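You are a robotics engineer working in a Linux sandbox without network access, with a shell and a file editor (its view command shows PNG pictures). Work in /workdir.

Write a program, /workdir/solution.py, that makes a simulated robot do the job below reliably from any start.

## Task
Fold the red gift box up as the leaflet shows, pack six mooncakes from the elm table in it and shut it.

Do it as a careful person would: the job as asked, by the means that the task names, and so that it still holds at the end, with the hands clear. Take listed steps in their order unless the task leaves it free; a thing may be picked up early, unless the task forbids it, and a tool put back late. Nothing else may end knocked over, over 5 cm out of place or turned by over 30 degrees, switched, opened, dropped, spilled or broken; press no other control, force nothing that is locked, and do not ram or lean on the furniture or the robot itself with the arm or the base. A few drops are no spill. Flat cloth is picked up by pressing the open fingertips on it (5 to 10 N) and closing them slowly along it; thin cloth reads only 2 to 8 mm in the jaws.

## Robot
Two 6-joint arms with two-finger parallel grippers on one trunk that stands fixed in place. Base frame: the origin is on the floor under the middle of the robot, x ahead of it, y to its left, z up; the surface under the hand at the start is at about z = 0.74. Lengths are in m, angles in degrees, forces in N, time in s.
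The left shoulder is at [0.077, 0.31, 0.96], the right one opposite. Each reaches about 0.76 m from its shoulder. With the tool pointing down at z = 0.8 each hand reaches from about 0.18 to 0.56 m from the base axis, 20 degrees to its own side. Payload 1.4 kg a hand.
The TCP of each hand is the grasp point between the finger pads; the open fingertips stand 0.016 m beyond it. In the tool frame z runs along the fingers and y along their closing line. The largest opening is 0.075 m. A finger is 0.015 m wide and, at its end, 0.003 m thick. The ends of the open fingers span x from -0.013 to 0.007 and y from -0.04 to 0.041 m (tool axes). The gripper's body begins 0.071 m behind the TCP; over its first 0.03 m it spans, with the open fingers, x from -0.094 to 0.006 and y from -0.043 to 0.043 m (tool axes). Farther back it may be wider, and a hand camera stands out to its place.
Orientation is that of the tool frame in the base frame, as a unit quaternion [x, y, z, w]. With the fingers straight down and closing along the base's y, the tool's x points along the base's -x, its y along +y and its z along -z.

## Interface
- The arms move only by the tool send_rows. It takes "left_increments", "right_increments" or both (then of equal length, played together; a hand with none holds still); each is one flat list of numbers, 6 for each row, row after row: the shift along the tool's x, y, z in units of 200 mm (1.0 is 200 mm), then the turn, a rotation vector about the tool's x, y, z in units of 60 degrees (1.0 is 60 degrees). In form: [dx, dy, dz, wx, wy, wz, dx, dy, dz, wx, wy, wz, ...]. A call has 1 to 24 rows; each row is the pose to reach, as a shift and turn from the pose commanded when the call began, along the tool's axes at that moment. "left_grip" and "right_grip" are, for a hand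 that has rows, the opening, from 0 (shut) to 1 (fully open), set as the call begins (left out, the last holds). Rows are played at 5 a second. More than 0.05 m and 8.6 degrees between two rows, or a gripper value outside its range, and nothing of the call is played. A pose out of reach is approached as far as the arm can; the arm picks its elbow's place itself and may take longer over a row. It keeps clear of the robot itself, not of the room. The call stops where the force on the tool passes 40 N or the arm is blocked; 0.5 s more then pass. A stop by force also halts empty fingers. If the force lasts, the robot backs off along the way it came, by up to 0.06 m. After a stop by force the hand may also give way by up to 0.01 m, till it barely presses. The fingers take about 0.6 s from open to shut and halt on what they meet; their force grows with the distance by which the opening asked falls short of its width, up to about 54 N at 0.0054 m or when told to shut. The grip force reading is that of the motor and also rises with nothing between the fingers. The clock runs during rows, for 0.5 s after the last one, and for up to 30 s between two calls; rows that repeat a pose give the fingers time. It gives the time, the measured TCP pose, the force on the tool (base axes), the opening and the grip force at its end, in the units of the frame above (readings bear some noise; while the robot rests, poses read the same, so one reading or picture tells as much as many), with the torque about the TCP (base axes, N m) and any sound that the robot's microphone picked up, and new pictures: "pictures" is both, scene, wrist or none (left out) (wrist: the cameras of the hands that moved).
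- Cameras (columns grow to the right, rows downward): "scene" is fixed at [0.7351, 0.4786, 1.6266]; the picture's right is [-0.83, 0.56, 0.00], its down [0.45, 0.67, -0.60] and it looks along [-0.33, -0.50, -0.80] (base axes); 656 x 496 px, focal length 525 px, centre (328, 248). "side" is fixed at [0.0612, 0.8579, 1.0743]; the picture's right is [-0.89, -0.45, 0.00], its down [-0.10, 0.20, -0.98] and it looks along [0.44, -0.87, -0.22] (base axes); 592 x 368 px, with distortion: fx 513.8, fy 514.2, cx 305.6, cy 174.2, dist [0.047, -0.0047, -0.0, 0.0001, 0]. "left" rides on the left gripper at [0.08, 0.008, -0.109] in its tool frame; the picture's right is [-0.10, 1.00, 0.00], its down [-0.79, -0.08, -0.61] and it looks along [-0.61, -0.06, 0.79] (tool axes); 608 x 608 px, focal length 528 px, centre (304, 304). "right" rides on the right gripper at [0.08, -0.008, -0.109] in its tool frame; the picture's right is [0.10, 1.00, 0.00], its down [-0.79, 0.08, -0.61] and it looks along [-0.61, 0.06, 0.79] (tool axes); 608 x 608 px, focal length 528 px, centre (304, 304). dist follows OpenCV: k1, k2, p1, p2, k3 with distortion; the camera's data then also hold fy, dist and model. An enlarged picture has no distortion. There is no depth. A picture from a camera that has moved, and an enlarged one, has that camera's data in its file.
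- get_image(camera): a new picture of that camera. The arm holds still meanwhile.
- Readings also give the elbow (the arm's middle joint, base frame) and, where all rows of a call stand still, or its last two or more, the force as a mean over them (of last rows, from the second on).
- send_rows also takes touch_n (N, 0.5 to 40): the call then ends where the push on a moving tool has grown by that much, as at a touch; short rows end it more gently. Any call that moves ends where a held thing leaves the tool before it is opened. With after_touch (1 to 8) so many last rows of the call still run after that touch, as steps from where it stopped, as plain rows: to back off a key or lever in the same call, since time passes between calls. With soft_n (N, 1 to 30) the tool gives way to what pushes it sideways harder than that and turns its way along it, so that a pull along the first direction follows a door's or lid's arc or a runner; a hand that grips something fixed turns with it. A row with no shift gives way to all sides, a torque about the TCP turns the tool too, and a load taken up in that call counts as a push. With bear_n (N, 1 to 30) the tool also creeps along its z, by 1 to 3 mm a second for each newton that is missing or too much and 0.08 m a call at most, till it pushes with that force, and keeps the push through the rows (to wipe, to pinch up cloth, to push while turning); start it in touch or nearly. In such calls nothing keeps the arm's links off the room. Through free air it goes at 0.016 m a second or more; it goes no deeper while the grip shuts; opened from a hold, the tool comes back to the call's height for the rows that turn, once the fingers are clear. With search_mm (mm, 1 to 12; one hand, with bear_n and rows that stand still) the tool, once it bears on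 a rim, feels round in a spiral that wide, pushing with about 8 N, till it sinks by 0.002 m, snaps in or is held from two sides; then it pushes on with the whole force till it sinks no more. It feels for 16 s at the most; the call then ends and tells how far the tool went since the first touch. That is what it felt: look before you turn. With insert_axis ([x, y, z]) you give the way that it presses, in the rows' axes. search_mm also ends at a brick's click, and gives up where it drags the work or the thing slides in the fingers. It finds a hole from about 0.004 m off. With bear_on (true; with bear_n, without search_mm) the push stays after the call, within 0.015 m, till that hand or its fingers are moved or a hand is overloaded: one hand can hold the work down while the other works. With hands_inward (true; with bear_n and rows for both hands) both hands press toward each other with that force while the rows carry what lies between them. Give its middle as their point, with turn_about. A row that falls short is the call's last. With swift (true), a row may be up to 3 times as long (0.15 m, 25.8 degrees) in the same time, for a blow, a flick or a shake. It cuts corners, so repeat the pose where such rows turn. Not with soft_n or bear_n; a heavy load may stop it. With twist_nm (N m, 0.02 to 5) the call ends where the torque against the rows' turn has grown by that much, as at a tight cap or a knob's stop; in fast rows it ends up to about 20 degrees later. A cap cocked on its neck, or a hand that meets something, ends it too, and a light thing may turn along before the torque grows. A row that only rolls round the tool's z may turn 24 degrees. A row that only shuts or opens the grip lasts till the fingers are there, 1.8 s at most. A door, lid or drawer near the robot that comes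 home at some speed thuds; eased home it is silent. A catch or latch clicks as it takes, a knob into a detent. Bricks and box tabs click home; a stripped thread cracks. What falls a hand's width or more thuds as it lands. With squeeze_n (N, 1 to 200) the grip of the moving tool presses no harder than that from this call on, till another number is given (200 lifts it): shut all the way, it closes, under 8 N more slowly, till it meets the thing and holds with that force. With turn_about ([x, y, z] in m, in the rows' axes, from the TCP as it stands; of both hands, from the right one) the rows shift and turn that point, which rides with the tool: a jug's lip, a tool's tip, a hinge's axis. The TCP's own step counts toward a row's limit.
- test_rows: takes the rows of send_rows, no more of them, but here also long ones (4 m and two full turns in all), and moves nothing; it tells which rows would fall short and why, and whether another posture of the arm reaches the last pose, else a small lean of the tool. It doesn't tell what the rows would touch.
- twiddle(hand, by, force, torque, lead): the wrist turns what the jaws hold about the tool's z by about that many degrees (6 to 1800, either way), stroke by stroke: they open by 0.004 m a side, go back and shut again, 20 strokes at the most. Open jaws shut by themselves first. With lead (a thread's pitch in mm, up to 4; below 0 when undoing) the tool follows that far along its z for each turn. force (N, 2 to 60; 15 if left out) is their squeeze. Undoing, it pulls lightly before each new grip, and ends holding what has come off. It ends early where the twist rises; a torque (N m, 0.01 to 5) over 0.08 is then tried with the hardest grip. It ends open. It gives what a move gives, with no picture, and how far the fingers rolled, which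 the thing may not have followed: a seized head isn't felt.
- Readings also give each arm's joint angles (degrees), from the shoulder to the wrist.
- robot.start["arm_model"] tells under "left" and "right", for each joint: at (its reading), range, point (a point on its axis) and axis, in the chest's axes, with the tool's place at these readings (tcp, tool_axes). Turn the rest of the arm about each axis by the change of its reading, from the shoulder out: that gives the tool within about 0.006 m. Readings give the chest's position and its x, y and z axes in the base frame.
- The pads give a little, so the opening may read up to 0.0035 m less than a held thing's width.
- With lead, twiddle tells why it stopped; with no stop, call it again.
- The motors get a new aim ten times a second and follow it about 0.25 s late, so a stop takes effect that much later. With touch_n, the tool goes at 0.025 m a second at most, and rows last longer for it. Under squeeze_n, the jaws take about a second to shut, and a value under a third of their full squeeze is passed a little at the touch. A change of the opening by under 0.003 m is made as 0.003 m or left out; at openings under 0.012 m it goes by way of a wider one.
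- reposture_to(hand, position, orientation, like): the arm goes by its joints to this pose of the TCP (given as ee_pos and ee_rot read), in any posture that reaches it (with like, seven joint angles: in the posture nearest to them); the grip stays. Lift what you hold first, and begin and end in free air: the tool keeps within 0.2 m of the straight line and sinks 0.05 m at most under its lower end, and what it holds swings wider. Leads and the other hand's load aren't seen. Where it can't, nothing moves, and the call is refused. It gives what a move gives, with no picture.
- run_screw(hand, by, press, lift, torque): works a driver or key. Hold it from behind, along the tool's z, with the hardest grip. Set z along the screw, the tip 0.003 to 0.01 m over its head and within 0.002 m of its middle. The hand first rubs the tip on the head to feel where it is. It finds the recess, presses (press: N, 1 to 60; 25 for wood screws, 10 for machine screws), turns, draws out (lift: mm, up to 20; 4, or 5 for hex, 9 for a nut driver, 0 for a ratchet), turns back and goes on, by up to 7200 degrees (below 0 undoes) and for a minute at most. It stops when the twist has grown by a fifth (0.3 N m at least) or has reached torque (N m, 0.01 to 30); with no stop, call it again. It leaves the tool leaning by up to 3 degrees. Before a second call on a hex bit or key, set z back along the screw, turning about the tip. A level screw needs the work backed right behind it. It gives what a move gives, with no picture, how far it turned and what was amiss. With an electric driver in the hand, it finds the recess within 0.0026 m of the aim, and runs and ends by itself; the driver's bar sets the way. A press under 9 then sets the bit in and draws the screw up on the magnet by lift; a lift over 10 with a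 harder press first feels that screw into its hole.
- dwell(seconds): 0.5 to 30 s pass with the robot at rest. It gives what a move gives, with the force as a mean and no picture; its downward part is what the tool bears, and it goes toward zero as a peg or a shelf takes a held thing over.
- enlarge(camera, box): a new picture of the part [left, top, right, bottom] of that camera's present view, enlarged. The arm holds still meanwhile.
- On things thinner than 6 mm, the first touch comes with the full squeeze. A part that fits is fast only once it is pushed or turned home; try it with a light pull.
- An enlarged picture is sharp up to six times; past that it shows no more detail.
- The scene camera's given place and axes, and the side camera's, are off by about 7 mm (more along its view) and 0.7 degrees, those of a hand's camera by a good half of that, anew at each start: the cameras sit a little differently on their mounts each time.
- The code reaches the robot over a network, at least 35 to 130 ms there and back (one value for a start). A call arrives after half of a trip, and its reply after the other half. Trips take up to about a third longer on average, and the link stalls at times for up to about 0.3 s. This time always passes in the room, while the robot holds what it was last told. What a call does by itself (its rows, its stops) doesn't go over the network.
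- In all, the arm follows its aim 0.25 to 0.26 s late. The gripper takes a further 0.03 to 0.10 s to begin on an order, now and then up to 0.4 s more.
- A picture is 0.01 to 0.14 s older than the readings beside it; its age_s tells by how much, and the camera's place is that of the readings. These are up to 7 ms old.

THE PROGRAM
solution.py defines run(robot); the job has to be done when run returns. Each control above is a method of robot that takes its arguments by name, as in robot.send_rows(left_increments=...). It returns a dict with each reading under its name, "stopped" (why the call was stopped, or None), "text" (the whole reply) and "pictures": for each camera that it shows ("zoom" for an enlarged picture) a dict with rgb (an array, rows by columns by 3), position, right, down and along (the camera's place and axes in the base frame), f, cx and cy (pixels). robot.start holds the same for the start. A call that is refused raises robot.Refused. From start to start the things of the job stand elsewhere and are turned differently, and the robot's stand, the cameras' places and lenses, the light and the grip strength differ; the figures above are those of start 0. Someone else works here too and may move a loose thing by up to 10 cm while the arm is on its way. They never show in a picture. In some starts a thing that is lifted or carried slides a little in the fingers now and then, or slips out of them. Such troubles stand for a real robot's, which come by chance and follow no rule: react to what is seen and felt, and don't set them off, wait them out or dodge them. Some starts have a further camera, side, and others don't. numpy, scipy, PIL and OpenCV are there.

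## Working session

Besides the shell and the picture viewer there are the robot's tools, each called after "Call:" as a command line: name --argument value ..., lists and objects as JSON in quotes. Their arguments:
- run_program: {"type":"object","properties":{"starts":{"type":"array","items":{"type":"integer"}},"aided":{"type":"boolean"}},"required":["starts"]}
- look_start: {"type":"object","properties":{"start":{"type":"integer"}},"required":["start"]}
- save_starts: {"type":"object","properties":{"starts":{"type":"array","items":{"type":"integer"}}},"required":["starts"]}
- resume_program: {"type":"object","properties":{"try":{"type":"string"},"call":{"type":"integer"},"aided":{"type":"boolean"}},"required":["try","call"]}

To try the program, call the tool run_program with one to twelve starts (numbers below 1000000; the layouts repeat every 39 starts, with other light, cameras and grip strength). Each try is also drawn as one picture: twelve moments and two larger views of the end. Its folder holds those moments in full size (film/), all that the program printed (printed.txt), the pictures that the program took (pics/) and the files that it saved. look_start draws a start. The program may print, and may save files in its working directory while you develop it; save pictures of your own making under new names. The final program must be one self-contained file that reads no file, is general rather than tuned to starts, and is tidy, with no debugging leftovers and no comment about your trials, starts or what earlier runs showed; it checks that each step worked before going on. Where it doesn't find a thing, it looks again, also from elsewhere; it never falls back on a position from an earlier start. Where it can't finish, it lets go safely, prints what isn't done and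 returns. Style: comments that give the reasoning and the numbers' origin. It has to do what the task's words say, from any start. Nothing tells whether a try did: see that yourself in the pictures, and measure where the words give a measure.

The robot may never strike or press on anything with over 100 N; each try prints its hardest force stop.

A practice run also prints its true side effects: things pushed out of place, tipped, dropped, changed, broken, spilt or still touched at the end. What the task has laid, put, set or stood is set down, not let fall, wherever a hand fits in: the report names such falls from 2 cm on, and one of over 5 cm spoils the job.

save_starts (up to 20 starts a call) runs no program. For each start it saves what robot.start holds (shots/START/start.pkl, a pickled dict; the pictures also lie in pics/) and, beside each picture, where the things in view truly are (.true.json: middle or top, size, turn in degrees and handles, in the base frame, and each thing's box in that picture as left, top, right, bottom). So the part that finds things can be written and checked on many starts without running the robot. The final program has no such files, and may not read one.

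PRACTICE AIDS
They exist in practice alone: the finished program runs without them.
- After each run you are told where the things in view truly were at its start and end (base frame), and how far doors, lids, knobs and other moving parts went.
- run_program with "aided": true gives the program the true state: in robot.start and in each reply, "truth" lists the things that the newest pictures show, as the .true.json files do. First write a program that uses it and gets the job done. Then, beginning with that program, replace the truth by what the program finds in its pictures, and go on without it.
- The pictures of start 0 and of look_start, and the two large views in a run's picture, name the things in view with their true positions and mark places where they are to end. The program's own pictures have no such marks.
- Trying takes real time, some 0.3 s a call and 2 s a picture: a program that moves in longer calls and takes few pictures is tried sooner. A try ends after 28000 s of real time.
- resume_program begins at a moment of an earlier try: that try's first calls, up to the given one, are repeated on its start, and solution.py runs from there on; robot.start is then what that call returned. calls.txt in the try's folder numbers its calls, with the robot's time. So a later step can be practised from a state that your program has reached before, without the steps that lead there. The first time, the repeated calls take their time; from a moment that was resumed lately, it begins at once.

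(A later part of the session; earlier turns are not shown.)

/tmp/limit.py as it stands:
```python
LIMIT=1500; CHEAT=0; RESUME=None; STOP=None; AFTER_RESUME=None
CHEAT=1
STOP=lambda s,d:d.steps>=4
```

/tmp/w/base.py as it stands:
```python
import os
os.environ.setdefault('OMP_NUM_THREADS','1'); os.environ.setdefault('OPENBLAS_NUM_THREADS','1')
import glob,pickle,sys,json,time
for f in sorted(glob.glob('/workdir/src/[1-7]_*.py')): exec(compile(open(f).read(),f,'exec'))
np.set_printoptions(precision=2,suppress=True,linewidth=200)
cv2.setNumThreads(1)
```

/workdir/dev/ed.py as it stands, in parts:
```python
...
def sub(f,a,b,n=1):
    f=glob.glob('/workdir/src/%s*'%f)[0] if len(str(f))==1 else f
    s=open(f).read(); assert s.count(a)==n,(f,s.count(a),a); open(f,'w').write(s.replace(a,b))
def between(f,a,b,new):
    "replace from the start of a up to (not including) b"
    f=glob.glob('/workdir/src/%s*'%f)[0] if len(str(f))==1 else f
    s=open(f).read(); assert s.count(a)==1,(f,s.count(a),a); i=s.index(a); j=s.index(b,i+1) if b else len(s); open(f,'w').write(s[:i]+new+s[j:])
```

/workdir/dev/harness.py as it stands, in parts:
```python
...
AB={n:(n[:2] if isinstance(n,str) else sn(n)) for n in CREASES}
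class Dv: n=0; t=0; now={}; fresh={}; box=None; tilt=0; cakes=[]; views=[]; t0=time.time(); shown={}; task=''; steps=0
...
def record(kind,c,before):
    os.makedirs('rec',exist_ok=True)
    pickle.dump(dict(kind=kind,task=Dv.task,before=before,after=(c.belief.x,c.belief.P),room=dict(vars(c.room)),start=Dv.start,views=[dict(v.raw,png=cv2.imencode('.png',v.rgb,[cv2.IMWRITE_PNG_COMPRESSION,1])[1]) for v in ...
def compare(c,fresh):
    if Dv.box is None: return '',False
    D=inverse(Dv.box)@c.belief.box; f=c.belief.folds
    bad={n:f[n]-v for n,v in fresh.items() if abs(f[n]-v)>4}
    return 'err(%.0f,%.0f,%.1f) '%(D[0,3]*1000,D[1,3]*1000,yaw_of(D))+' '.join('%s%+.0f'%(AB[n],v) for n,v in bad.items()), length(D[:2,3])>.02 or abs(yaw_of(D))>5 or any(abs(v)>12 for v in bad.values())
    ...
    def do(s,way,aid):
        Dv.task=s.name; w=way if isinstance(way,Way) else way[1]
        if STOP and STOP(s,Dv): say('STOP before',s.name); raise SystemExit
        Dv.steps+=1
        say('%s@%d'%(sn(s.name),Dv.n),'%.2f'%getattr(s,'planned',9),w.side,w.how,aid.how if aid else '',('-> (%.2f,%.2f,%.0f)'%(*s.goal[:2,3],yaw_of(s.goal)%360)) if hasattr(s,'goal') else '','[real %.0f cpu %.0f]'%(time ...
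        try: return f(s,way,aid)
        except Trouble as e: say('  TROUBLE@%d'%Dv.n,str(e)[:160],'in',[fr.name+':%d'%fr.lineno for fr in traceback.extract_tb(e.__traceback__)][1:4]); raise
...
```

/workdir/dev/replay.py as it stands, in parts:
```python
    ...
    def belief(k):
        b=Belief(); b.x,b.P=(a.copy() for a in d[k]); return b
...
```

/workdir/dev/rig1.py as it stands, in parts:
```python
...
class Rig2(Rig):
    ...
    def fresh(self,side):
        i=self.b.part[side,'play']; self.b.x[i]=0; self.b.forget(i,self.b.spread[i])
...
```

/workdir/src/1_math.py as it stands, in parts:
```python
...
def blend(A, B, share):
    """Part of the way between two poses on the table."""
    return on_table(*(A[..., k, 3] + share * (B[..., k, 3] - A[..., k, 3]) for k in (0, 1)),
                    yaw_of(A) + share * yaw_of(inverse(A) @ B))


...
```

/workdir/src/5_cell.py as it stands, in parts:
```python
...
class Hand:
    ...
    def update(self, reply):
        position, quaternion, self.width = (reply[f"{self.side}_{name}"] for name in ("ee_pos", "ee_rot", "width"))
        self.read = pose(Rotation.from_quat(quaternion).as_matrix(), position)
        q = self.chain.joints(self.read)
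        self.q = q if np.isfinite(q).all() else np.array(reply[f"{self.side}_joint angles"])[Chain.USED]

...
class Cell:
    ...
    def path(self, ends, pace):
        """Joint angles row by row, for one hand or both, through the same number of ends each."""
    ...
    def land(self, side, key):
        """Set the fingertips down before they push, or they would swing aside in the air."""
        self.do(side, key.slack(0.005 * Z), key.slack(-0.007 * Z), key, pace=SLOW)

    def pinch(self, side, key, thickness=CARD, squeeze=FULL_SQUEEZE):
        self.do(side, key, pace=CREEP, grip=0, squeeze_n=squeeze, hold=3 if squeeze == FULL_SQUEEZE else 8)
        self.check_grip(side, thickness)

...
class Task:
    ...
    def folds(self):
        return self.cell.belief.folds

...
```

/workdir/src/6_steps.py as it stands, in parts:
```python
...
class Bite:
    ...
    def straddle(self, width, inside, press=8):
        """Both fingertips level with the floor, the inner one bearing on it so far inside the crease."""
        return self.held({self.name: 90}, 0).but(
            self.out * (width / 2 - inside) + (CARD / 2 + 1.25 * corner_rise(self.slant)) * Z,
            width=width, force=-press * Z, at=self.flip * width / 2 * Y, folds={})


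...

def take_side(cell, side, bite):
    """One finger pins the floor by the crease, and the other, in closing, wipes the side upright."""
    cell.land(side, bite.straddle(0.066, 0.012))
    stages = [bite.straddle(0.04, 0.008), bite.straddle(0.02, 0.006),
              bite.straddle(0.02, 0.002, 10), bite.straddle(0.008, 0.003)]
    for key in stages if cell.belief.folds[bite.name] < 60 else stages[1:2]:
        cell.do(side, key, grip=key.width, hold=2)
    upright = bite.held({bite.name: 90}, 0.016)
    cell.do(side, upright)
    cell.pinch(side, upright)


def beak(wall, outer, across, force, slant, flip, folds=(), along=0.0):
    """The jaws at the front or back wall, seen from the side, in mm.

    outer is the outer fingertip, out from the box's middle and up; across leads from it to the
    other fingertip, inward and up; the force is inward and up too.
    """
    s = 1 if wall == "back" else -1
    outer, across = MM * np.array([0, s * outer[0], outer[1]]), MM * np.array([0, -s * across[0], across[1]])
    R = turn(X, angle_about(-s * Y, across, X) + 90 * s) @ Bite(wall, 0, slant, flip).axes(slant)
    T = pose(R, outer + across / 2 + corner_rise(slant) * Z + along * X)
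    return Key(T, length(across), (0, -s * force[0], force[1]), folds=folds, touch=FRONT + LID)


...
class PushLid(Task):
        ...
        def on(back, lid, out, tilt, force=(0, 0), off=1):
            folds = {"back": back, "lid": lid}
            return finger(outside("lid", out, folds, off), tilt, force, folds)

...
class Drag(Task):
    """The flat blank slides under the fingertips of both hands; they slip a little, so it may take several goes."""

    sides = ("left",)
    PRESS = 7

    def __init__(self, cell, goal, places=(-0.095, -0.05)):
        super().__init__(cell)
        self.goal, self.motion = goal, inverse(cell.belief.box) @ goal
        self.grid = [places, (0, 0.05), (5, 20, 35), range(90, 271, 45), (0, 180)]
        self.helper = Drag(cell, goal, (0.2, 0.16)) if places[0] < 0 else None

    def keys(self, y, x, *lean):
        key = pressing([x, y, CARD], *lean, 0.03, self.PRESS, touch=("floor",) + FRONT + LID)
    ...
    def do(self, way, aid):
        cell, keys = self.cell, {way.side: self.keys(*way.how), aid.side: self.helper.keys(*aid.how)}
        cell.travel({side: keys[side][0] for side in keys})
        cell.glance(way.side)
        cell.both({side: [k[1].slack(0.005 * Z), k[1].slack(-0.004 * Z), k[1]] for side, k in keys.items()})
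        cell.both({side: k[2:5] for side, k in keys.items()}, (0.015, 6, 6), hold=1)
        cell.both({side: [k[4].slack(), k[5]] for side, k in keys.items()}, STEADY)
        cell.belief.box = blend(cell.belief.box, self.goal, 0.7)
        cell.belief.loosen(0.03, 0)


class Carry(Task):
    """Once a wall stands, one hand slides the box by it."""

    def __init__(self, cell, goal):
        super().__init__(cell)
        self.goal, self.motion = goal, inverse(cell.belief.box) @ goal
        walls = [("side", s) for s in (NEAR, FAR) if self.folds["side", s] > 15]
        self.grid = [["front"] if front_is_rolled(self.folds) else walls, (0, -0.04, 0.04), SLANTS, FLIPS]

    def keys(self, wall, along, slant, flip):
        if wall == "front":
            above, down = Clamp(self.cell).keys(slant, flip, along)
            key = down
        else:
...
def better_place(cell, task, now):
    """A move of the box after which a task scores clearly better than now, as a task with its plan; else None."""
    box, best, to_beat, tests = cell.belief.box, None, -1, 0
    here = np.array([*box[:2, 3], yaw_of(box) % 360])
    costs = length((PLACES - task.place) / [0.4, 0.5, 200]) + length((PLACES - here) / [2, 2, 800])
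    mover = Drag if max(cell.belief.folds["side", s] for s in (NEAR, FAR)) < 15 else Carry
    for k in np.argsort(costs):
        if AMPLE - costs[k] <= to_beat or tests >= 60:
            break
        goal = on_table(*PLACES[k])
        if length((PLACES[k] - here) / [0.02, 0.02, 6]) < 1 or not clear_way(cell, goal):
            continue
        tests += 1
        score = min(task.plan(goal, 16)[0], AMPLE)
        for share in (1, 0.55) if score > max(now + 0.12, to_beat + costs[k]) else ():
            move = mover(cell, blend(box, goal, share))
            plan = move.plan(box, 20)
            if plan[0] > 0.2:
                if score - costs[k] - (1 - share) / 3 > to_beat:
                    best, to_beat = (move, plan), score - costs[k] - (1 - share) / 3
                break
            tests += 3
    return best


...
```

```bash
cd /workdir; cat dev/harness.py dev/b.sh dev/o.sh dev/dog.py dev/replay.py; ls runs | tail -8; ls runs/091_start30
```

```text
# ---- dev harness (appended after src). Needs LIMIT, CHEAT, RESUME, STOP from /tmp/limit.py
import pickle, time, os, traceback, sys
np.set_printoptions(precision=1,suppress=True,linewidth=220)
TRUE={'front wall':'front','wall top':'rim','inner wall':'inner','back wall':'back','lid':'lid','lid flap':'flap'}
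for _w,_s in (('right',NEAR),('left',FAR)):
    for _a,_b in (('side','side'),('front ear','front ear'),('back ear','back ear'),('lid wing','wing')): TRUE[_w+' '+_a]=(_b,_s)
def sn(n): return n.replace('cake ','c') if isinstance(n,str) else ''.join(w[0] for w in n[0].split())+'NF'[n[1]<0]
AB={n:(n[:2] if isinstance(n,str) else sn(n)) for n in CREASES}
class Dv: n=0; t=0; now={}; fresh={}; box=None; tilt=0; cakes=[]; views=[]; t0=time.time(); shown={}; task=''; steps=0
_out=open('out.txt','w'); _log=open('calls.log','w')
def say(*a):
    s=' '.join(map(str,a)).replace('np.float64','')
    print(s,file=_out,flush=True); print('## '+s,file=_log,flush=True)
_print=print
def take_truth(r):
    Dv.fresh={}
    for t in r.get('truth') or []:
        if t['name']=='red gift box': Dv.box=on_table(*t['centre'][:2],t['yaw']); Dv.tilt=t.get('tilt',0)
        if 'now' in t and t['name'][13:] in TRUE: Dv.fresh[TRUE[t['name'][13:]]]=t['now']
    Dv.now.update(Dv.fresh)
    if r.get('truth'): Dv.cakes=[t['centre'] for t in r['truth'] if t['name']=='mooncake']
def fs(f): return ' '.join('%s%.0f'%(AB[n],f[n]) for n in CREASES if abs(f.get(n,0))>1.5)
_call=Cell.call
def call(c,name,**a):
    Dv.n+=1
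    try: r=_call(c,name,**a)
    except Trouble as e: say('   REFUSED',Dv.n,e); raise
    Dv.t=r.get('time',Dv.t); take_truth(r); Dv.last=r
    if name=='send_rows':
        L=[]
        for s in SIDES:
            if s+'_increments' in a:
                T=c.tip(s); L.append('%s[%d] %s w%.0f F%s'%(s[0],len(a[s+'_increments'])//6,(T[:3,3]*1000).round(),c.hands[s].width*1000,(np.array(r[s+'_ft_force'])@c.belief.box[:3,:3]).round()))
        ch={n:v for n,v in Dv.fresh.items() if abs(v-Dv.shown.get(n,0))>1.5}; Dv.shown.update(ch)
        bx=''
        if Dv.box is not None:
            D=inverse(c.belief.box)@Dv.box; bx='B(%.0f,%.0f,%.0f%s)'%(D[0,3]*1000,D[1,3]*1000,yaw_of(D),' t%d'%Dv.tilt if Dv.tilt else '')
        print(Dv.n,'%.0f'%Dv.t,*L,bx,' '.join('%s%.0f'%(AB[n],v) for n,v in ch.items()),r['stopped'] or '',r.get('heard') or '',file=_log,flush=True)
        short=[v for k,v in r.items() if 'out of reach' in k]
        if r['stopped'] or short or r.get('heard'): say('   call',Dv.n,(r['stopped'] or '')[:110],str(short)[:170] if short else '',r.get('heard') or '')
    else: print(Dv.n,'%.0f'%Dv.t,name,a if name!='enlarge' else '',fs(Dv.fresh) if name=='dwell' else '',file=_log,flush=True)
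    return r
Cell.call=call
_vinit=View.__init__
def vinit(v,picture,hands,name):
    _vinit(v,picture,hands,name); v.raw=dict(call=Dv.n,name=name,picture={k:x for k,x in picture.items() if k!='rgb'},hands={s:dict(read=h.read,q=h.q,width=h.width) for s,h in hands.items()},truth=dict(box=Dv.box,fresh=dict(Dv.fresh),now=dict(Dv.now),cakes=Dv.cakes))
    Dv.views.append(v)
View.__init__=vinit
def record(kind,c,before):
    os.makedirs('rec',exist_ok=True)
    pickle.dump(dict(kind=kind,task=Dv.task,before=before,after=(c.belief.x,c.belief.P),room=dict(vars(c.room)),start=Dv.start,views=[dict(v.raw,png=cv2.imencode('.png',v.rgb,[cv2.IMWRITE_PNG_COMPRESSION,1])[1]) for v in Dv.views]),open('rec/%04d_%s.pkl'%(Dv.n,kind),'wb')); Dv.views=[]
def compare(c,fresh):
    if Dv.box is None: return '',False
    D=inverse(Dv.box)@c.belief.box; f=c.belief.folds
    bad={n:f[n]-v for n,v in fresh.items() if abs(f[n]-v)>4}
    return 'err(%.0f,%.0f,%.1f) '%(D[0,3]*1000,D[1,3]*1000,yaw_of(D))+' '.join('%s%+.0f'%(AB[n],v) for n,v in bad.items()), length(D[:2,3])>.02 or abs(yaw_of(D))>5 or any(abs(v)>12 for v in bad.values())
def checkpoint(c):
    os.makedirs('cp',exist_ok=True)
    pickle.dump(dict(n=Dv.n,x=c.belief.x,P=c.belief.P,room=dict(vars(c.room)),hands={s:{k:v for k,v in vars(h).items() if k!='chain'} for s,h in c.hands.items()},
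        rest={k:v for k,v in vars(c).items() if k not in ('robot','hands','belief','room','scene')},start=Dv.start,scene=Dv.scene,now=Dv.now),open('cp/%d.pkl'%Dv.n,'wb'))
def watched(name):
    f=getattr(Cell,name)
    def g(c,*a,**k):
        before=c.belief.x.copy(),c.belief.P.copy(); Dv.views=[]; t=time.process_time(); err=None
        try: res=f(c,*a,**k)
        except Trouble as e: err=e
        fresh={}
        for v in Dv.views: fresh.update(v.raw['truth']['fresh'])
        nv=len(Dv.views); record(name,c,before); text,bad=compare(c,fresh)
        if name=='glance':
            print('## glance',a,text,err or '',file=_log,flush=True)
        else:
            say('  %s@%d t=%.0f v%d %.1fs'%(name,Dv.n,Dv.t,nv,time.process_time()-t),'B(%.3f,%.3f,%.0f)'%(*c.belief.box[:2,3],yaw_of(c.belief.box)%360),fs(Dv.now if Dv.box is not None else c.belief.folds),'|',text,'VISION FAIL' if bad or err else '', 'cakes %d+%d'%(len(c.room.loose),len(c.room.packed)))
            if CHEAT and (bad or err) and Dv.box is not None:
                c.belief.box=Dv.box; c.belief.expect(fresh); err=None; res=None
            if not err: checkpoint(c)
        if err: raise err
        return res
    setattr(Cell,name,g)
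for _n in ('look','glance','calibrate'): watched(_n)
def _subs(c):
    for s in c.__subclasses__(): yield s; yield from _subs(s)
def _wrapdo(C):
    f=C.__dict__['do']
    def do(s,way,aid):
        Dv.task=s.name; w=way if isinstance(way,Way) else way[1]
        if STOP and STOP(s,Dv): say('STOP before',s.name); raise SystemExit
        Dv.steps+=1
        say('%s@%d'%(sn(s.name),Dv.n),'%.2f'%getattr(s,'planned',9),w.side,w.how,aid.how if aid else '',('-> (%.2f,%.2f,%.0f)'%(*s.goal[:2,3],yaw_of(s.goal)%360)) if hasattr(s,'goal') else '','[real %.0f cpu %.0f]'%(time.time()-Dv.t0,time.process_time()))
        try: return f(s,way,aid)
        except Trouble as e: say('  TROUBLE@%d'%Dv.n,str(e)[:160],'in',[fr.name+':%d'%fr.lineno for fr in traceback.extract_tb(e.__traceback__)][1:4]); raise
    C.do=do
def _wrapplan(C):
    f=C.__dict__['plan']
    def plan(s,box,*a,**k):
        r=f(s,box,*a,**k)
        if np.allclose(box,s.cell.belief.box): s.planned=r[0]
        return r
    C.plan=plan
for _C in [Task]+list(_subs(Task)):
    if 'do' in _C.__dict__: _wrapdo(_C)
    if 'plan' in _C.__dict__: _wrapplan(_C)
_init=Cell.__init__
def cinit(c,robot):
    if not RESUME:
        Dv.start={k:v for k,v in robot.start.items() if k not in ('pictures','truth','text')}; Dv.scene=robot.start['pictures']['scene']; take_truth(robot.start)
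        return _init(c,robot)
    cp=pickle.load(open(RESUME,'rb')); Dv.n,Dv.start,Dv.scene,Dv.now=cp['n'],cp['start'],cp['scene'],cp['now']; start=cp['start']; c.robot=robot
    chest=pose(np.transpose(start["chest axes"]),start["chest position"])
    c.hands={s:Hand(s,Chain(start["arm_model"][s],chest),start) for s in SIDES}
    for s in SIDES: vars(c.hands[s]).update(cp['hands'][s])
    c.belief,c.room=Belief(),Room(); c.belief.x,c.belief.P=cp['x'],cp['P']; vars(c.room).update(cp['room']); vars(c).update(cp['rest']); c.scene=View(cp['scene'],c.hands,'scene')
    Cell.calibrate=lambda c:None
    if AFTER_RESUME: AFTER_RESUME(c)
Cell.__init__=cinit
_run=run
def run(robot):
    try: _run(robot); say('END')
    except SystemExit: pass
    except Exception: say(traceback.format_exc()); raise
    finally: say('[sim %.0f calls %d real %.0f cpu %.0f]'%(Dv.t,Dv.n,time.time()-Dv.t0,time.process_time()))
#!/bin/bash
# dev build: b.sh LIMIT [python assignments...]   e.g. b.sh 3000 'CHEAT=1' 'RESUME="/workdir/runs/x/cp/50.pkl"' 'STOP=lambda s,d:d.steps>=2'
cd /workdir; { echo "LIMIT=$1; CHEAT=0; RESUME=None; STOP=None; AFTER_RESUME=None"; shift; for a in "$@"; do echo "$a"; done; } > /tmp/limit.py
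dev/mk.sh src/[1-7]_*.py /tmp/limit.py dev/dog.py dev/harness.py
#!/bin/bash
# o.sh RUNPREFIX [tail lines]
cd /workdir; for d in $(ls -d runs/$1* | sort -V); do echo "=== $d"; tail -n ${2:-200} $d/out.txt | cut -c1-${3:-200}; done
import threading as _th, time as _tm, os as _os, sys as _sys, faulthandler as _fh
def _dog(limit):
    t0=_tm.time()
    while True:
        _tm.sleep(5)
        if _tm.time()-t0>limit or _tm.process_time()>max(120,limit/6):
            with open('dog.txt','w') as f: _fh.dump_traceback(f)
            _os._exit(1)
_th.Thread(target=_dog,args=(LIMIT,),daemon=True).start()
exec(open('/workdir/dev/base.py').read())
def sn(n): return n if isinstance(n,str) else ''.join(w[0] for w in n[0].split())+'NF'[n[1]<0]
AB={n:(n[:2] if isinstance(n,str) else sn(n)) for n in CREASES}
def fs(f): return ' '.join('%s%.0f'%(AB[n],f[n]) for n in CREASES if abs(f.get(n,0))>1.5)
def load(path):
    d=pickle.load(open(path,'rb')); start=d['start']; chest=pose(np.transpose(start["chest axes"]),start["chest position"])
    ch={s:Chain(start['arm_model'][s],chest) for s in SIDES}; views=[]
    for r in d['views']:
        hands={s:Hand(s,ch[s],start) for s in SIDES}
        for s in SIDES: vars(hands[s]).update(r['hands'][s])
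        v=View(dict(r['picture'],rgb=cv2.imdecode(r['png'],1)),hands,r['name']); v.raw=r; views.append(v)
    def belief(k):
        b=Belief(); b.x,b.P=(a.copy() for a in d[k]); return b
    room=Room(); vars(room).update(d['room'])
    return d,views,belief('before'),belief('after'),room
def draw(b,v,scale=1,room=None,crop=False):
    img=cv2.resize(v.rgb[...,::-1],None,fx=scale,fy=scale); cam=b.camera(v)[0]
    m=cv2.resize(v.free,None,fx=scale,fy=scale,interpolation=cv2.INTER_NEAREST)==0; img[m]=(img[m]*.7+np.array([60,0,0])).astype(np.uint8)
    _,pts,tg,shown=card_edges(cam[:3,3],b.motions(),slice(None))
    val,w=v.agreement(apply(inverse(cam),pts),tg@cam[:3,:3],.003)
    for p,s,a,ww in zip(v.project(cam,pts),shown,val,w):
        if s and ww>0 and abs(p).max()<2000: cv2.circle(img,tuple(((p+.5)*scale-.5).round().astype(int).tolist()),2,(0,255,0) if a>.4 else (255,255,0),-1)
    if room:
        for c in room.all_cakes(b.box):
            p=v.project(cam,c)
            if abs(p).max()<2000: cv2.drawMarker(img,tuple((p*scale).astype(int).tolist()),(255,0,255),cv2.MARKER_CROSS,14,2)
    return img
def sheet(imgs,name,cols=3,size=600):
    imgs=[cv2.resize(i,None,fx=size/max(i.shape[:2]),fy=size/max(i.shape[:2]),interpolation=cv2.INTER_AREA) for i in imgs]
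    imgs=[np.pad(i,((0,size-i.shape[0]),(0,size-i.shape[1]),(0,0))) for i in imgs]; imgs+=[0*imgs[0]]*(-len(imgs)%cols)
    cv2.imwrite('/workdir/view/'+name,np.vstack([np.hstack(imgs[k:k+cols]) for k in range(0,len(imgs),cols)]))
def find(run,n): return glob.glob('/workdir/runs/%s/rec/%04d_*'%(run,int(n)))[0]
if __name__=='__main__':
    imgs=[]
    for n in sys.argv[2:]:
        d,views,b0,b1,room=load(find(sys.argv[1],n)); print(n,d['task'],'before',fs(b0.folds),'\n after',fs(b1.folds),'\n truth',fs(views[-1].raw['truth']['now']))
        for v in views:
            x=b1.x.copy(),b1.P.copy(); b1.admit(v); b1.x,b1.P=x
            imgs.append(draw(b1,v,1,room))
    sheet(imgs,'a.png',min(3,len(imgs)))
089_start32
090_start32
091_start23
091_start3
091_start30
091_start32
091_start35
091_start4
calls.log
calls.txt
cp
film
film.png
out.txt
pics
printed.txt
rec
solution.py
```

```bash
cd /workdir; dev/o.sh 091; sed -n '/FoldSide\|^## sF/,/look@/p' runs/091_start3/calls.log | head -70
```

```text
=== runs/091_start3
  calibrate@19 t=26 v10 8.5s B(0.360,-0.038,192)  | err(1,3,0.2)   cakes 7+0
Drag@19 1.00 left (-0.05, 0, 5, 90, 0) (0.2, 0, 5, 225, 0) -> (0.36,-0.03,172) [real 72 cpu 14]
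  look@28 t=51 v3 3.0s B(0.359,-0.030,184)  | err(2,3,-0.2)   cakes 6+0
RaiseSides@28 0.68 left ((30, 30), 147, 0, -30, 1) (0.045, 35, 270, 0)  [real 124 cpu 19]
  look@55 t=114 v3 4.5s B(0.366,-0.027,184) sN85 sF25 feN-6 beN-6 wF2 | err(3,2,-0.1)   cakes 7+0
sF@55 0.98 left (147, 0, 20, -1)   [real 299 cpu 25]
   call 63 stopped in row 3 (left hand): the held thing left the tool; the commanded pose is now the measured one  
  TROUBLE@65 the left jaws don't hold what they should in ['do:1661', 'take_side:1500', 'pinch:1129']
  look@71 t=146 v3 2.9s B(0.350,-0.028,184) sN85 sF33 feN-6 beN-6 | err(4,3,0.3)   cakes 7+0
sF@71 0.93 left (147, 0, 35, -1)   [real 371 cpu 28]
   call 76 stopped in row 3 (left hand): the held thing left the tool; the commanded pose is now the measured one  
   call 80 stopped in row 3 (left hand): the held thing left the tool; the commanded pose is now the measured one  
  look@91 t=191 v3 3.6s B(0.355,-0.028,184) ba2 sN85 sF87 feN-6 feF-11 beN-6 beF-12 | err(3,2,-0.1)   cakes 7+0
STOP before ('back ear', 1)
[sim 191 calls 91 real 481 cpu 33]
=== runs/091_start4
  calibrate@19 t=25 v10 8.7s B(0.331,-0.004,210)  | err(-0,0,0.2)   cakes 7+0
Drag@19 1.02 left (-0.095, 0, 5, 270, 180) (0.2, 0, 5, 180, 0) -> (0.39,0.00,188) [real 69 cpu 14]
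  look@29 t=52 v3 3.1s B(0.352,-0.006,201)  | err(3,-0,0.6)   cakes 10+0
Drag@29 1.03 left (-0.05, 0, 5, 225, 180) (0.2, 0, 5, 180, 0) -> (0.39,0.00,188) [real 127 cpu 21]
  look@38 t=72 v3 3.1s B(0.368,-0.002,196)  | err(4,-0,0.4) in-5 ri+6  cakes 10+0
Drag@38 1.03 left (-0.05, 0, 5, 135, 0) (0.2, 0, 5, 180, 0) -> (0.39,0.00,188) [real 169 cpu 27]
  look@47 t=89 v3 3.2s B(0.375,0.000,194)  | err(4,-0,-0.1) in-5 ri+5  cakes 10+0
RaiseSides@47 0.63 left ((38, 22), 147, 0.03, -30, 1) (0.045, 35, 270, 0)  [real 208 cpu 32]
  look@74 t=152 v3 2.9s B(0.375,0.000,194) sN85 sF24 feN-6 beN-6 wF3 | err(5,-1,-0.2) ri+5  cakes 9+0
STOP before ('side', -1)
[sim 152 calls 74 real 377 cpu 36]
=== runs/091_start23
  calibrate@19 t=28 v10 8.8s B(0.390,0.011,181)  | err(5,3,-0.9)   cakes 8+0
RaiseSides@19 0.48 left ((38, 22), 115, 0, -30, 1) (0.045, 5, 210, -90)  [real 75 cpu 12]
  look@47 t=94 v3 2.0s B(0.394,0.015,181) sN63 sF28 wF3 | err(5,4,-0.4)   cakes 9+0
sN@47 0.66 right (140, 0, 35, -1)   [real 243 cpu 15]
  look@62 t=126 v3 2.3s B(0.392,0.016,181) sN82 sF28 wF3 | err(6,3,-0.4) in-4 ri+6  cakes 9+0
sF@62 0.97 left (147, 0, 20, -1)   [real 328 cpu 19]
   call 70 stopped in row 3 (left hand): the held thing left the tool; the commanded pose is now the measured one  
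  look@81 t=172 v3 1.3s B(0.403,0.010,181) sN82 sF88 feF-12 beF-13 | err(5,4,-0.1)   cakes 9+0
beN@81 0.90 right (12, 1, 18) (-0.135, 30, 60, 0)  [real 447 cpu 21]
  look@97 t=209 v3 1.2s B(0.401,0.010,181) sN82 sF88 feF-12 beN87 beF-13 | err(6,4,-0.3)   cakes 9+0
STOP before ('back ear', -1)
[sim 209 calls 97 real 549 cpu 23]
=== runs/091_start30
  calibrate@19 t=42 v10 13.6s B(0.412,-0.023,151)  | err(-7,-8,0.5)   cakes 7+0
RaiseSides@19 0.56 left ((30, 30), 115, -0.03, -30, 1) (0.045, 5, 270, 0)  [real 102 cpu 25]
  look@46 t=95 v3 3.4s B(0.413,-0.023,150) sN62 sF26 | err(-6,-7,0.8)   cakes 9+0
sN@46 0.98 right (147, 0, 20, -1)   [real 254 cpu 30]
  look@61 t=130 v3 3.7s B(0.413,-0.024,150) sN84 sF26 | err(-5,-7,0.9)   cakes 9+0
beN@61 0.50 left (0, 1, 0) (0.22, 30, 30, 180)  [real 343 cpu 34]
  look@77 t=170 v3 3.3s B(0.412,-0.023,150) sN84 sF26 beN87 | err(-4,-7,0.9)   cakes 9+0
Carry@77 1.04 right (('side', 1), 0, 0, -1)  -> (0.39,0.00,164) [real 430 cpu 39]
  look@90 t=191 v3 2.6s B(0.396,-0.006,163) sN85 sF26 beN87 | err(-5,-5,0.7)   cakes 9+0
STOP before ('side', -1)
[sim 191 calls 90 real 477 cpu 43]
=== runs/091_start32
  calibrate@19 t=26 v10 8.4s B(0.420,0.037,181)  | err(2,-0,0.1)   cakes 9+0
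RaiseSides@19 0.81 right ((38, 22), 115, 0, 30, -1) (-0.045, 35, 90, 0)  [real 62 cpu 11]
  look@46 t=83 v3 3.3s B(0.427,0.037,182) sN62 sF27 | err(1,-1,0.6) ri+5  cakes 9+0
Carry@46 1.04 left (('side', 1), 0, 0, 1)  -> (0.42,0.06,164) [real 222 cpu 17]
  look@59 t=105 v3 2.5s B(0.429,0.063,163) sN62 sF27 | err(3,0,0.4)   cakes 8+0
sN@59 0.93 right (147, 0, 35, -1)   [real 272 cpu 20]
  look@74 t=140 v3 3.4s B(0.426,0.064,163) sN84 sF27 | err(3,1,0.3) in-7 ri+10  cakes 9+0
sF@74 0.49 right (140, 0.045, -35, 1)   [real 361 cpu 24]
  look@92 t=183 v3 2.2s B(0.438,0.067,163) sN84 sF82 | err(4,-0,-0.1) ri+8 in-6  cakes 8+0
STOP before Carry
[sim 183 calls 92 real 464 cpu 30]
=== runs/091_start35
  calibrate@19 t=27 v10 8.7s B(0.394,-0.031,178)  | err(-1,-2,0.5)   cakes 7+0
RaiseSides@19 0.77 left ((38, 22), 115, 0, -30, 1) (0.045, 35, 270, 0)  [real 66 cpu 11]
  look@46 t=84 v3 2.8s B(0.398,-0.028,178) sN62 sF28 wF3 | err(-1,-1,0.7)   cakes 9+0
sN@46 0.65 left (140, 0, -35, 1)   [real 226 cpu 16]
  look@61 t=116 v3 3.5s B(0.397,-0.028,177) sN82 sF25 wF3 | err(0,-1,0.4)   cakes 9+0
sF@61 0.93 left (147, 0, 35, -1)   [real 313 cpu 20]
  look@79 t=157 v3 2.1s B(0.407,-0.038,178) sN81 sF87 feF-12 beF-12 wF3 | err(0,-2,0.5)   cakes 9+0
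beN@79 0.93 right (0, 1, 18) (-0.135, 0, 150, 0)  [real 406 cpu 23]
  look@95 t=194 v3 1.9s B(0.406,-0.037,178) sN81 sF87 feF-12 beN87 beF-12 | err(-0,-2,0.3)   cakes 8+0
STOP before ('back ear', -1)
[sim 194 calls 95 real 511 cpu 26]
## sF@55 0.98 left (147, 0, 20, -1)   [real 299 cpu 25]
56 123 l[14] [-116.    2.   71.] w66 F[ 1. -2.  0.] B(-3,-2,0)   
57 123 get_image {'camera': 'left'} 
## glance ('left',) err(4,2,-0.2) ri+5 
58 126 l[11] [-121.    1.    3.] w66 F[-2.  1.  9.] B(-4,-2,0)   
59 127 l[3] [-112.    3.    4.] w40 F[-1.  0.  9.] B(-3,-2,0)   
60 128 l[3] [-112.    3.   12.] w21 F[ 1. -3. 10.] B(-1,-2,0) sF42  
61 129 l[3] [-113.    3.   12.] w21 F[-0. -1. 14.] B(-1,-2,0)   
62 130 l[3] [-107.    4.   22.] w10 F[-1. -1. 14.] B(-1,-2,0) sF63  
63 132 l[3] [-97.   2.  29.] w6 F[0. 1. 0.] B(6,-3,1) sF72 stopped in row 3 (left hand): the held thing left the tool; the commanded pose is now the measured one 
##    call 63 stopped in row 3 (left hand): the held thing left the tool; the commanded pose is now the measured one  
64 134 l[1] [-100.    4.   28.] w9 F[-2.  1.  3.] B(9,-2,0) sF62  
65 140 l[4] [-100.    4.   27.] w9 F[-1.  1.  4.] B(9,-2,0)   
##   TROUBLE@65 the left jaws don't hold what they should in ['do:1661', 'take_side:1500', 'pinch:1129']
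66 141 l[3] [-103.    4.   25.] w24 F[-1.  0.  1.] B(13,-2,0) sF33  
67 142 l[4] [-103.  -17.   77.] w24 F[-3.  2. -0.] B(13,-2,0)   
68 146 l[13] [  86. -285.  241.] w75 F[-2. -1.  2.] r[13] [120. 216. 240.] w75 F[-0.  0.  0.] B(13,-2,0)   
69 146 enlarge  
70 146 get_image {'camera': 'left'} 
71 146 get_image {'camera': 'right'} 
##   look@71 t=146 v3 2.9s B(0.350,-0.028,184) sN85 sF33 feN-6 beN-6 | err(4,3,0.3)   cakes 7+0
## sF@71 0.93 left (147, 0, 35, -1)   [real 371 cpu 28]
72 152 l[13] [-120.   -2.   69.] w66 F[ 0. -1.  0.] B(-4,-3,-0)   
73 152 get_image {'camera': 'left'} 
## glance ('left',) err(4,3,0.1) ri+6 
74 156 l[12] [-118.    0.    5.] w66 F[-0. -1.  8.] B(-4,-2,-0)   
75 157 l[3] [-110.    0.    5.] w40 F[-1.  0.  9.] B(-3,-2,-0)   
76 158 l[3] [-108.    2.   18.] w19 F[-0. -1. -0.] B(3,-2,1) sF51 ba1 stopped in row 3 (left hand): the held thing left the tool; the commanded pose is now the measured one 
##    call 76 stopped in row 3 (left hand): the held thing left the tool; the commanded pose is now the measured one  
77 159 l[2] [-108.    1.   15.] w19 F[ 0. -1. 12.] B(3,-2,1) sF50  
78 160 l[3] [-108.   -1.   13.] w19 F[ 1. -1. 14.] B(3,-2,1)   
79 162 l[3] [-101.    1.   21.] w10 F[ 0. -2. 15.] B(3,-2,1) sF66  
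80 164 l[3] [-96.   3.  26.] w8 F[-1.  0.  1.] B(6,-2,-0) sF72 stopped in row 3 (left hand): the held thing left the tool; the commanded pose is now the measured one 
##    call 80 stopped in row 3 (left hand): the held thing left the tool; the commanded pose is now the measured one  
81 164 l[1] [-96.   3.  25.] w9 F[ 3. -1.  2.] B(6,-2,-0)   
82 171 l[4] [-96.   5.  26.] w2 F[-1. -1.  3.] B(-3,-1,-1) sF89  
83 174 l[10] [-84.   5.  16.] w3 F[-1.  0.  6.] B(-13,1,-0) sF144 feF-12 beF-12 fr0  
84 183 dwell {'seconds': 9} sN85 sF147 feF-26 beF-26
85 186 l[10] [-103.    3.   29.] w2 F[-1.  0. -0.] B(-9,-2,-0 t1) sF90  
86 187 l[3] [-101.    2.   25.] w30 F[ 1. -1.  1.] B(-9,-2,-0) sF87  
87 188 l[3] [-99. -29.  59.] w30 F[-2.  1. -1.] B(-9,-2,-0)   
88 191 l[10] [  74. -214.  241.] w75 F[ 1.  1. -0.] r[10] [105. 214. 239.] w75 F[-0. -0. -0.] B(-9,-2,-0)   
89 191 enlarge  
90 191 get_image {'camera': 'left'} 
91 191 get_image {'camera': 'right'} 
##   look@91 t=191 v3 3.6s B(0.355,-0.028,184) ba2 sN85 sF87 feN-6 feF-11 beN-6 beF-12 | err(3,2,-0.1)   cakes 7+0
```

```bash
cd /workdir; cat dev/mock.py dev/ed.py dev/base.py; grep -n "def far_side" -A32 dev/sk.py
```

```text
# kinematic dry run: python3 dev/mock.py 3 5 7 [-v]
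exec(open('/workdir/dev/base.py').read())
VERB='-v' in sys.argv
class Fake:
    class Refused(Exception): pass
    def __init__(s,n):
        s.start=pickle.load(open(f'/workdir/shots/{n}/start.pkl','rb'))
        s.T={k:pose(Rotation.from_quat(s.start[k+'_ee_rot']).as_matrix(),s.start[k+'_ee_pos']) for k in SIDES}
        s.w={k:.075 for k in SIDES}; s.t=0; s.calls=0; s.pics=0
        s.things=[t for f in glob.glob(f'/workdir/shots/{n}/pics/*.true.json') for t in json.load(open(f))['things']]
    def reply(s):
        r={'stopped':None,'time':s.t}
        for k in SIDES:
            r[k+'_ee_pos']=s.T[k][:3,3].tolist(); r[k+'_ee_rot']=Rotation.from_matrix(s.T[k][:3,:3]).as_quat().tolist(); r[k+'_width']=s.w[k]; r[k+'_joint angles']=s.start[k+'_joint angles']
        s.calls+=1
        if s.calls>3000: raise SystemExit('too many calls')
        return r
    def send_rows(s,**a):
        ns=set()
        for k in SIDES:
            if k+'_grip' in a:
                assert k+'_increments' in a, 'grip without rows'
                assert 0<=a[k+'_grip']<=1
                s.w[k]=a[k+'_grip']*.075
            if k+'_increments' in a:
                R=np.reshape(a[k+'_increments'],(-1,6)); ns.add(len(R)); assert 1<=len(R)<=24 and np.isfinite(R).all()
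                Ts=pose(Rotation.from_rotvec(R[:,3:]*np.radians(60)).as_matrix(),R[:,:3]*.2)
                st=inverse(np.concatenate([[np.eye(4)],Ts[:-1]]))@Ts
                d,an=length(st[:,:3,3]).max(),np.degrees(length(rotvec(st))).max()
                if d>.05 or an>8.6: print('   !!! ROW LIMIT',d,an)
                s.T[k]=s.T[k]@Ts[-1]
        assert len(ns)==1
        s.t+=ns.pop()*.2+.6
        return s.reply()
    def dwell(s,seconds): s.t+=seconds; return s.reply()
def m_cal(c):
    r=c.robot; b=next(t for t in r.things if t['name']=='red gift box')
    c.belief.box=on_table(*b['centre'][:2],b['yaw'])
    views=[c.belief.admit(View(r.start['pictures'][n],c.hands,n)) for n in ('scene',*SIDES)]
    c.room.survey(c.belief,views)
    for t in r.things:
        if t['name']=='mooncake':
            p=np.array([*t['centre'][:2],TABLE+CAKE_HEIGHT])
            if all(length(p-o)>.02 for o in c.room.loose): c.room.loose.append(p)
    print('box',b['centre'][:2],b['yaw']%360,'edge %.2f end %.2f'%(c.room.edge,c.room.end),'leaflet x %.2f'%c.room.leaflet[:,0].min(),len(c.room.loose),'cakes')
    m_look(c)
def m_look(c,*a,**k):
    lookouts = {side: c.lookouts(side) for side in sorted(SIDES, key=lambda side: -c.tip(side)[2, 3])}
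    c.travel({side: keys[0] for side, keys in lookouts.items()}); c.robot.pics+=3
def m_glance(c,side,*a,**k): c.robot.pics+=1
Cell.calibrate,Cell.look,Cell.glance=m_cal,m_look,m_glance
Cell.check_grip=lambda *a,**k:None
Cell.picture=lambda c,n:None
_admit=Belief.admit
Belief.admit=lambda b,v: v and _admit(b,v)
Room.notice=lambda r,b,v:list(r.loose)
Belief.discover=lambda b,v:1
_push=LockFront.push
def push(s,*a): _push(s,*a); s.cell.clicks=2
LockFront.push=push
_both=Cell.both
def both(c,keys,*a,**k):
    _both(c,keys,*a,**k)
    for side in keys:
        q=c.joints(side,Batch(keys[side][-1:],c.belief.folds),c.belief.box)[0][0]
        c.robot.true=getattr(c.robot,'true',{}); c.robot.true[side]=(c.robot.T[side].copy(),q); c.hands[side].q=q
Cell.both=both
_upd=Hand.update
def cls(c):
    for s in c.__subclasses__(): yield s; yield from cls(s)
LOG=[]
def wrap(C):
    f=C.__dict__.get('do')
    if not f: return
    def do(s,way,aid):
        t=s.cell.robot.t
        w=way[1] if isinstance(s,Pack) else way
        sc=min(w.score,aid.score if aid else 9)
        LOG.append((s.name,getattr(s,'planned',sc)))
        if VERB: print('  %-22s %5.2f'%(s.name,getattr(s,'planned',sc)),w.side,w.how,'%.2f'%w.score,aid and (aid.how,round(aid.score,2)),'t=%.0f cpu=%.1f'%(t,time.process_time()-C0), ('-> %s %.0f'%(s.goal[:2,3],yaw_of(s.goal)%360)) if hasattr(s,'goal') else '')
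        return f(s,way,aid)
    C.do=do
for C in list(cls(Task)): wrap(C)
def wrapplan(C):
    f=C.__dict__['plan']
    def plan(s,box,*a,**k):
        r=f(s,box,*a,**k)
        if np.allclose(box,s.cell.belief.box): s.planned=r[0]
        return r
    C.plan=plan
for C in [Task]+list(cls(Task)):
    if 'plan' in C.__dict__: wrapplan(C)
def short(n): return n if isinstance(n,str) else ''.join(w[0] for w in n[0].split())+'NF'[n[1]<0]
if __name__=='__main__':
  for n in [int(a) for a in sys.argv[1:] if a[0]!='-']:
    print('==',n,end=' '); C0=time.process_time(); LOG.clear()
    r=Fake(n); run(r)
    print('  ',' '.join('%s:%.1f'%(short(a).replace('cake ','c'),b) if b<.45 else short(a).replace('cake ','c') for a,b in LOG))
    print('   sim %.0f s, %d calls, %d pics, cpu %.0f'%(r.t,r.calls,r.pics,time.process_time()-C0),flush=True)
import glob
def sub(f,a,b,n=1):
    f=glob.glob('/workdir/src/%s*'%f)[0] if len(str(f))==1 else f
    s=open(f).read(); assert s.count(a)==n,(f,s.count(a),a); open(f,'w').write(s.replace(a,b))
def between(f,a,b,new):
    "replace from the start of a up to (not including) b"
    f=glob.glob('/workdir/src/%s*'%f)[0] if len(str(f))==1 else f
    s=open(f).read(); assert s.count(a)==1,(f,s.count(a),a); i=s.index(a); j=s.index(b,i+1) if b else len(s); open(f,'w').write(s[:i]+new+s[j:])
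import os
os.environ.setdefault('OMP_NUM_THREADS','1'); os.environ.setdefault('OPENBLAS_NUM_THREADS','1')
import glob,pickle,sys,json,time
for f in sorted(glob.glob('/workdir/src/[1-7]_*.py')): exec(compile(open(f).read(),f,'exec'))
np.set_printoptions(precision=2,suppress=True,linewidth=200)
cv2.setNumThreads(1)
196:def far_side(g):
197-    def far(*how):
198-        b = Bite(FAR, *how)
199-        return [straddle(b, {}, 0.066, 0.012, -8 * Z), b.held({FAR: OVER}, 0.017, force=-4 * Z), b.held({FAR: 90}, 0.017), b.held({FAR: 90}, 0.06, width=0.03)]
200-    found = g.rank(far, [ALONGS, SLANTS, [1, -1]])
201-    g.say([(round(f[0], 2), f[1], f[2]) for f in found[:4]], g.room(found[0][1], found[0][3], explain=True))
202-    _, side, how, keys, _ = found[0]
203-    bite = Bite(FAR, *how)
204-    g.travel(side, keys[0].but(0.05 * Z, force=0 * Z))
205-    land(g, side, keys[0], 'pinned')
206-    g.do(side, straddle(bite, {}, 0.04, 0.008, -8 * Z), grip=0.04, hold=1, tag='half')
207-    g.do(side, straddle(bite, {}, 0.02, 0.006, -8 * Z), grip=0.02, hold=2, tag='up')
208-    g.do(side, straddle(bite, {}, 0.02, 0.006, -10 * Z).but(0.004 * X), hold=1, tag='reseat')
209-    g.do(side, straddle(bite, {}, 0.008, 0.003, -8 * Z), grip=0.008, hold=2, tag='up')
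210-    key = bite.held({FAR: 90}, 0.016)
211-    g.do(side, key, tag='raised')
212-    g.do(side, key, grip=0, hold=2, tag='pinch')
213-    g.do(side, *arc(bite, 90, OVER, 0.017), tag='over', pictures='both')
214-    wait(g, 10)
215-    key = bite.held({FAR: 88}, 0.019)
216-    g.do(side, key, tag='back')
217-    let_go(g, side, key)
218-    g.park(side)
219-
220-
221-def leaning(g, side, point, tilt, swing, roll):
222-    out = point - apply(inverse(g.B), g.h[side].chain.point[0])
223-    azimuth = np.degrees(np.arctan2(out[1], out[0])) + swing
224-    return aim(heading(azimuth, tilt), -heading(azimuth + roll))
225-
226-
227-def holds(g, side, points, force=16):
228-    """Ways to bear on the flat card with both open fingertips."""
```

```bash
cd /workdir; sed -n '/^## Drag/,/look@/p' runs/091_start4/calls.log | cut -c1-170; sed -n '/^## Drag/,/look@/p' runs/091_start3/calls.log | cut -c1-170
```

```text
## Drag@19 1.02 left (-0.095, 0, 5, 270, 180) (0.2, 0, 5, 180, 0) -> (0.39,0.00,188) [real 69 cpu 14]
20 40 l[8] [  1. -94.  56.] w30 F[-0. -4.  1.] B(0,-0,-0)   
21 43 r[9] [ -0. 198.  53.] w30 F[-3.  0. -0.] B(0,-0,-0)   
22 43 get_image {'camera': 'left'} 
## glance ('left',) err(-0,0,0.2)  
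23 46 l[8] [ -0. -92.   3.] w30 F[-2.  2.  6.] r[8] [ -1. 201.   0.] w30 F[-3. -1.  5.] B(0,-0,-0)   
24 48 l[10] [-87. -61.   2.] w30 F[ 3. -2.  5.] r[10] [ 25. 216.   0.] w30 F[-3.  0.  5.] B(-19,12,-10)   
25 50 l[5] [-88. -62.  50.] w30 F[-1.  2. -1.] r[5] [ 25. 214.  50.] w30 F[-2.  1. -1.] B(-19,12,-10)   
26 52 l[10] [  44. -271.  240.] w75 F[ 1.  1. -1.] r[10] [170. 214. 239.] w75 F[ 0.  0. -0.] B(19,-1,5)   
27 52 enlarge  
28 52 get_image {'camera': 'left'} 
29 52 get_image {'camera': 'right'} 
##   look@29 t=52 v3 3.1s B(0.352,-0.006,201)  | err(3,-0,0.6)   cakes 10+0
## Drag@29 1.03 left (-0.05, 0, 5, 225, 180) (0.2, 0, 5, 180, 0) -> (0.39,0.00,188) [real 127 cpu 21]
30 62 l[11] [  2. -50.  55.] w29 F[ 1. -1.  1.] r[11] [  4. 199.  52.] w30 F[ 0. -0. -1.] B(-3,0,-1)   
31 62 get_image {'camera': 'left'} 
## glance ('left',) err(3,-0,0.7)  
32 65 l[8] [  1. -48.   2.] w29 F[-1.  2.  7.] r[8] [ -1. 200.   0.] w30 F[ 0. -0.  4.] B(-3,0,-1)   
33 67 l[7] [-39. -40.   2.] w29 F[ 5. -2.  6.] r[7] [  2. 204.   0.] w30 F[-2.  0.  4.] B(-20,2,-5)   
34 69 l[5] [-47. -40.  50.] w29 F[-0.  0. -1.] r[5] [  7. 202.  51.] w30 F[ 1.  0. -2.] B(-20,2,-5)   
35 72 l[12] [  64. -270.  241.] w75 F[ 0. -0. -0.] r[12] [164. 217. 240.] w75 F[-0. -1.  0.] B(7,-2,4)   
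36 72 enlarge  
37 72 get_image {'camera': 'left'} 
38 72 get_image {'camera': 'right'} 
##   look@38 t=72 v3 3.1s B(0.368,-0.002,196)  | err(4,-0,0.4) in-5 ri+6  cakes 10+0
## Drag@38 1.03 left (-0.05, 0, 5, 135, 0) (0.2, 0, 5, 180, 0) -> (0.39,0.00,188) [real 169 cpu 27]
39 80 l[11] [  3. -51.  54.] w30 F[ 1. -0.  1.] r[11] [  3. 200.  54.] w30 F[ 1.  0. -0.] B(-4,0,-0)   
40 80 get_image {'camera': 'left'} 
## glance ('left',) err(4,-0,0.5) ri+6 in-5 
41 83 l[8] [ -1. -47.   3.] w30 F[ 1. -1.  7.] r[8] [ -2. 200.   0.] w30 F[-0.  0.  5.] B(-4,0,-0)   
42 84 l[5] [-22. -48.   3.] w29 F[ 5. -1.  5.] r[5] [  2. 202.   0.] w30 F[-1.  0.  4.] B(-12,0,-2)   
43 86 l[5] [-28. -43.  49.] w30 F[ 0. -0. -0.] r[5] [  8. 202.  50.] w30 F[0. 0. 0.] B(-13,1,-2)   
44 89 l[12] [  74. -267.  238.] w75 F[-0.  0.  0.] r[12] [166. 220. 239.] w75 F[-1. -0.  0.] B(4,-2,3)   
45 89 enlarge  
46 89 get_image {'camera': 'left'} 
47 89 get_image {'camera': 'right'} 
##   look@47 t=89 v3 3.2s B(0.375,0.000,194)  | err(4,-0,-0.1) in-5 ri+5  cakes 10+0
## Drag@19 1.00 left (-0.05, 0, 5, 90, 0) (0.2, 0, 5, 225, 0) -> (0.36,-0.03,172) [real 72 cpu 14]
20 42 l[12] [  1. -52.  60.] w30 F[ 1. -1.  1.] r[12] [  3. 201.  55.] w30 F[-1.  0.  0.] B(-1,-3,-0)   
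21 42 get_image {'camera': 'left'} 
## glance ('left',) err(2,3,-0.2)  
22 45 l[8] [ -0. -47.   2.] w30 F[-1.  0.  9.] r[8] [ -2. 198.   3.] w30 F[-0. -0.  7.] B(-2,-3,0)   
23 47 l[8] [-17. -53.   2.] w30 F[3. 1. 6.] r[8] [ 51. 178.   4.] w30 F[-4.  1.  5.] B(-4,-11,-8)   
24 49 l[5] [-19. -52.  45.] w30 F[-0.  1. -0.] r[5] [ 66. 180.  51.] w30 F[ 1.  1. -2.] B(-4,-11,-8)   
25 51 l[10] [ 106. -204.  236.] w75 F[-1.  1.  0.] r[10] [ 86. 218. 238.] w75 F[ 1. -0.  1.] B(-1,-6,6)   
26 51 enlarge  
27 51 get_image {'camera': 'left'} 
28 51 get_image {'camera': 'right'} 
##   look@28 t=51 v3 3.0s B(0.359,-0.030,184)  | err(2,3,-0.2)   cakes 6+0
```

```bash
cd /workdir; ls shots | sort -n | tr '\n' ' '; cat > /tmp/e.py <<'EOF'
import sys; sys.path.insert(0,'/workdir/dev')
from ed import *
between(6,'def take_side(','def beak(','''def take_side(cell, side, bite):
    """One finger pins the floor by the crease, and the other, in closing, wipes the side upright.

    Up to some 60 degrees the side's edge sticks to the pad and lifts the hand, so the push stays on.
    """
    cell.land(side, bite.straddle(0.066, 0.012))
    for width, inside in ((0.04, 0.008), (0.02, 0.006), (0.01, 0.004))[cell.belief.folds[bite.name] > 55:]:
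        key = bite.straddle(width, inside, 12)
        cell.do(side, key, grip=width, hold=2)
    cell.pinch(side, key)


''')
sub(6,'''    """The flat blank slides under the fingertips of both hands; they slip a little, so it may take several goes."""

    sides = ("left",)
    PRESS = 7
''','''    """The flat blank slides under the fingertips of both hands, though by less than half of their way."""

    sides = ("left",)
    PRESS, FOLLOWS, STRIDES = 7, 0.45, (2, 1.4, 0.8)
''')
sub(6,"cell.belief.box = blend(cell.belief.box, self.goal, 0.7)","cell.belief.box = blend(cell.belief.box, self.goal, self.FOLLOWS)")
sub(6,'''    """Once a wall stands, one hand slides the box by it."""

''','''    """Once a wall stands, one hand slides the box by it."""

    FOLLOWS, STRIDES = 1, (1, 0.55)

''')
sub(6,'''        for share in (1, 0.55) if score > max(now + 0.12, to_beat + costs[k]) else ():
            move = mover(cell, blend(box, goal, share))
            plan = move.plan(box, 20)
            if plan[0] > 0.2:
                if score - costs[k] - (1 - share) / 3 > to_beat:
                    best, to_beat = (move, plan), score - costs[k] - (1 - share) / 3
                break
''','''        for stride in mover.STRIDES if score > max(now + 0.12, to_beat + costs[k]) else ():
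            move = mover(cell, blend(box, goal, stride))
            plan = move.plan(box, 20)
            if plan[0] > 0.2:
                worth = score - costs[k] - (1 - stride * mover.FOLLOWS) / 3
                if worth > to_beat:
                    best, to_beat = (move, plan), worth
                break
''')
sub('/workdir/dev/harness.py',"        nv=len(Dv.views); record(name,c,before); text,bad=compare(c,fresh)","""        nv=len(Dv.views); record(name,c,before); text,bad=compare(c,fresh)
        if name!='glance' and Dv.box is not None:
            stale={n:v for n,v in Dv.now.items() if n not in fresh and abs(c.belief.folds[n]-v)>12}
            if stale: text+=' STALE? '+' '.join('%s=%.0f'%(AB[n],c.belief.folds[n]) for n in stale); bad=True; fresh.update(stale)""")
EOF
python3 /tmp/e.py; timeout 500 python3 dev/mock.py 4 | tail -5
```

```text
0 1 2 3 4 5 6 7 8 9 10 11 12 13 14 15 16 17 18 19 20 21 22 23 24 25 26 27 28 29 30 31 32 33 34 35 36 37 38 39 == 4 box [0.331, -0.004] 210.0 edge 0.17 end -0.52 leaflet x 0.53 6 cakes
   Drag:0.3 RaiseSides sN Carry sF beN beF feN feF CreaseRim RollFront LiftLid Carry wF Carry wN:0.4 flap c1 c2 c3 c4 c5 c6 Carry ShutLid:0.4 PressLid
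   sim 767 s, 312 calls, 113 pics, cpu 73
```

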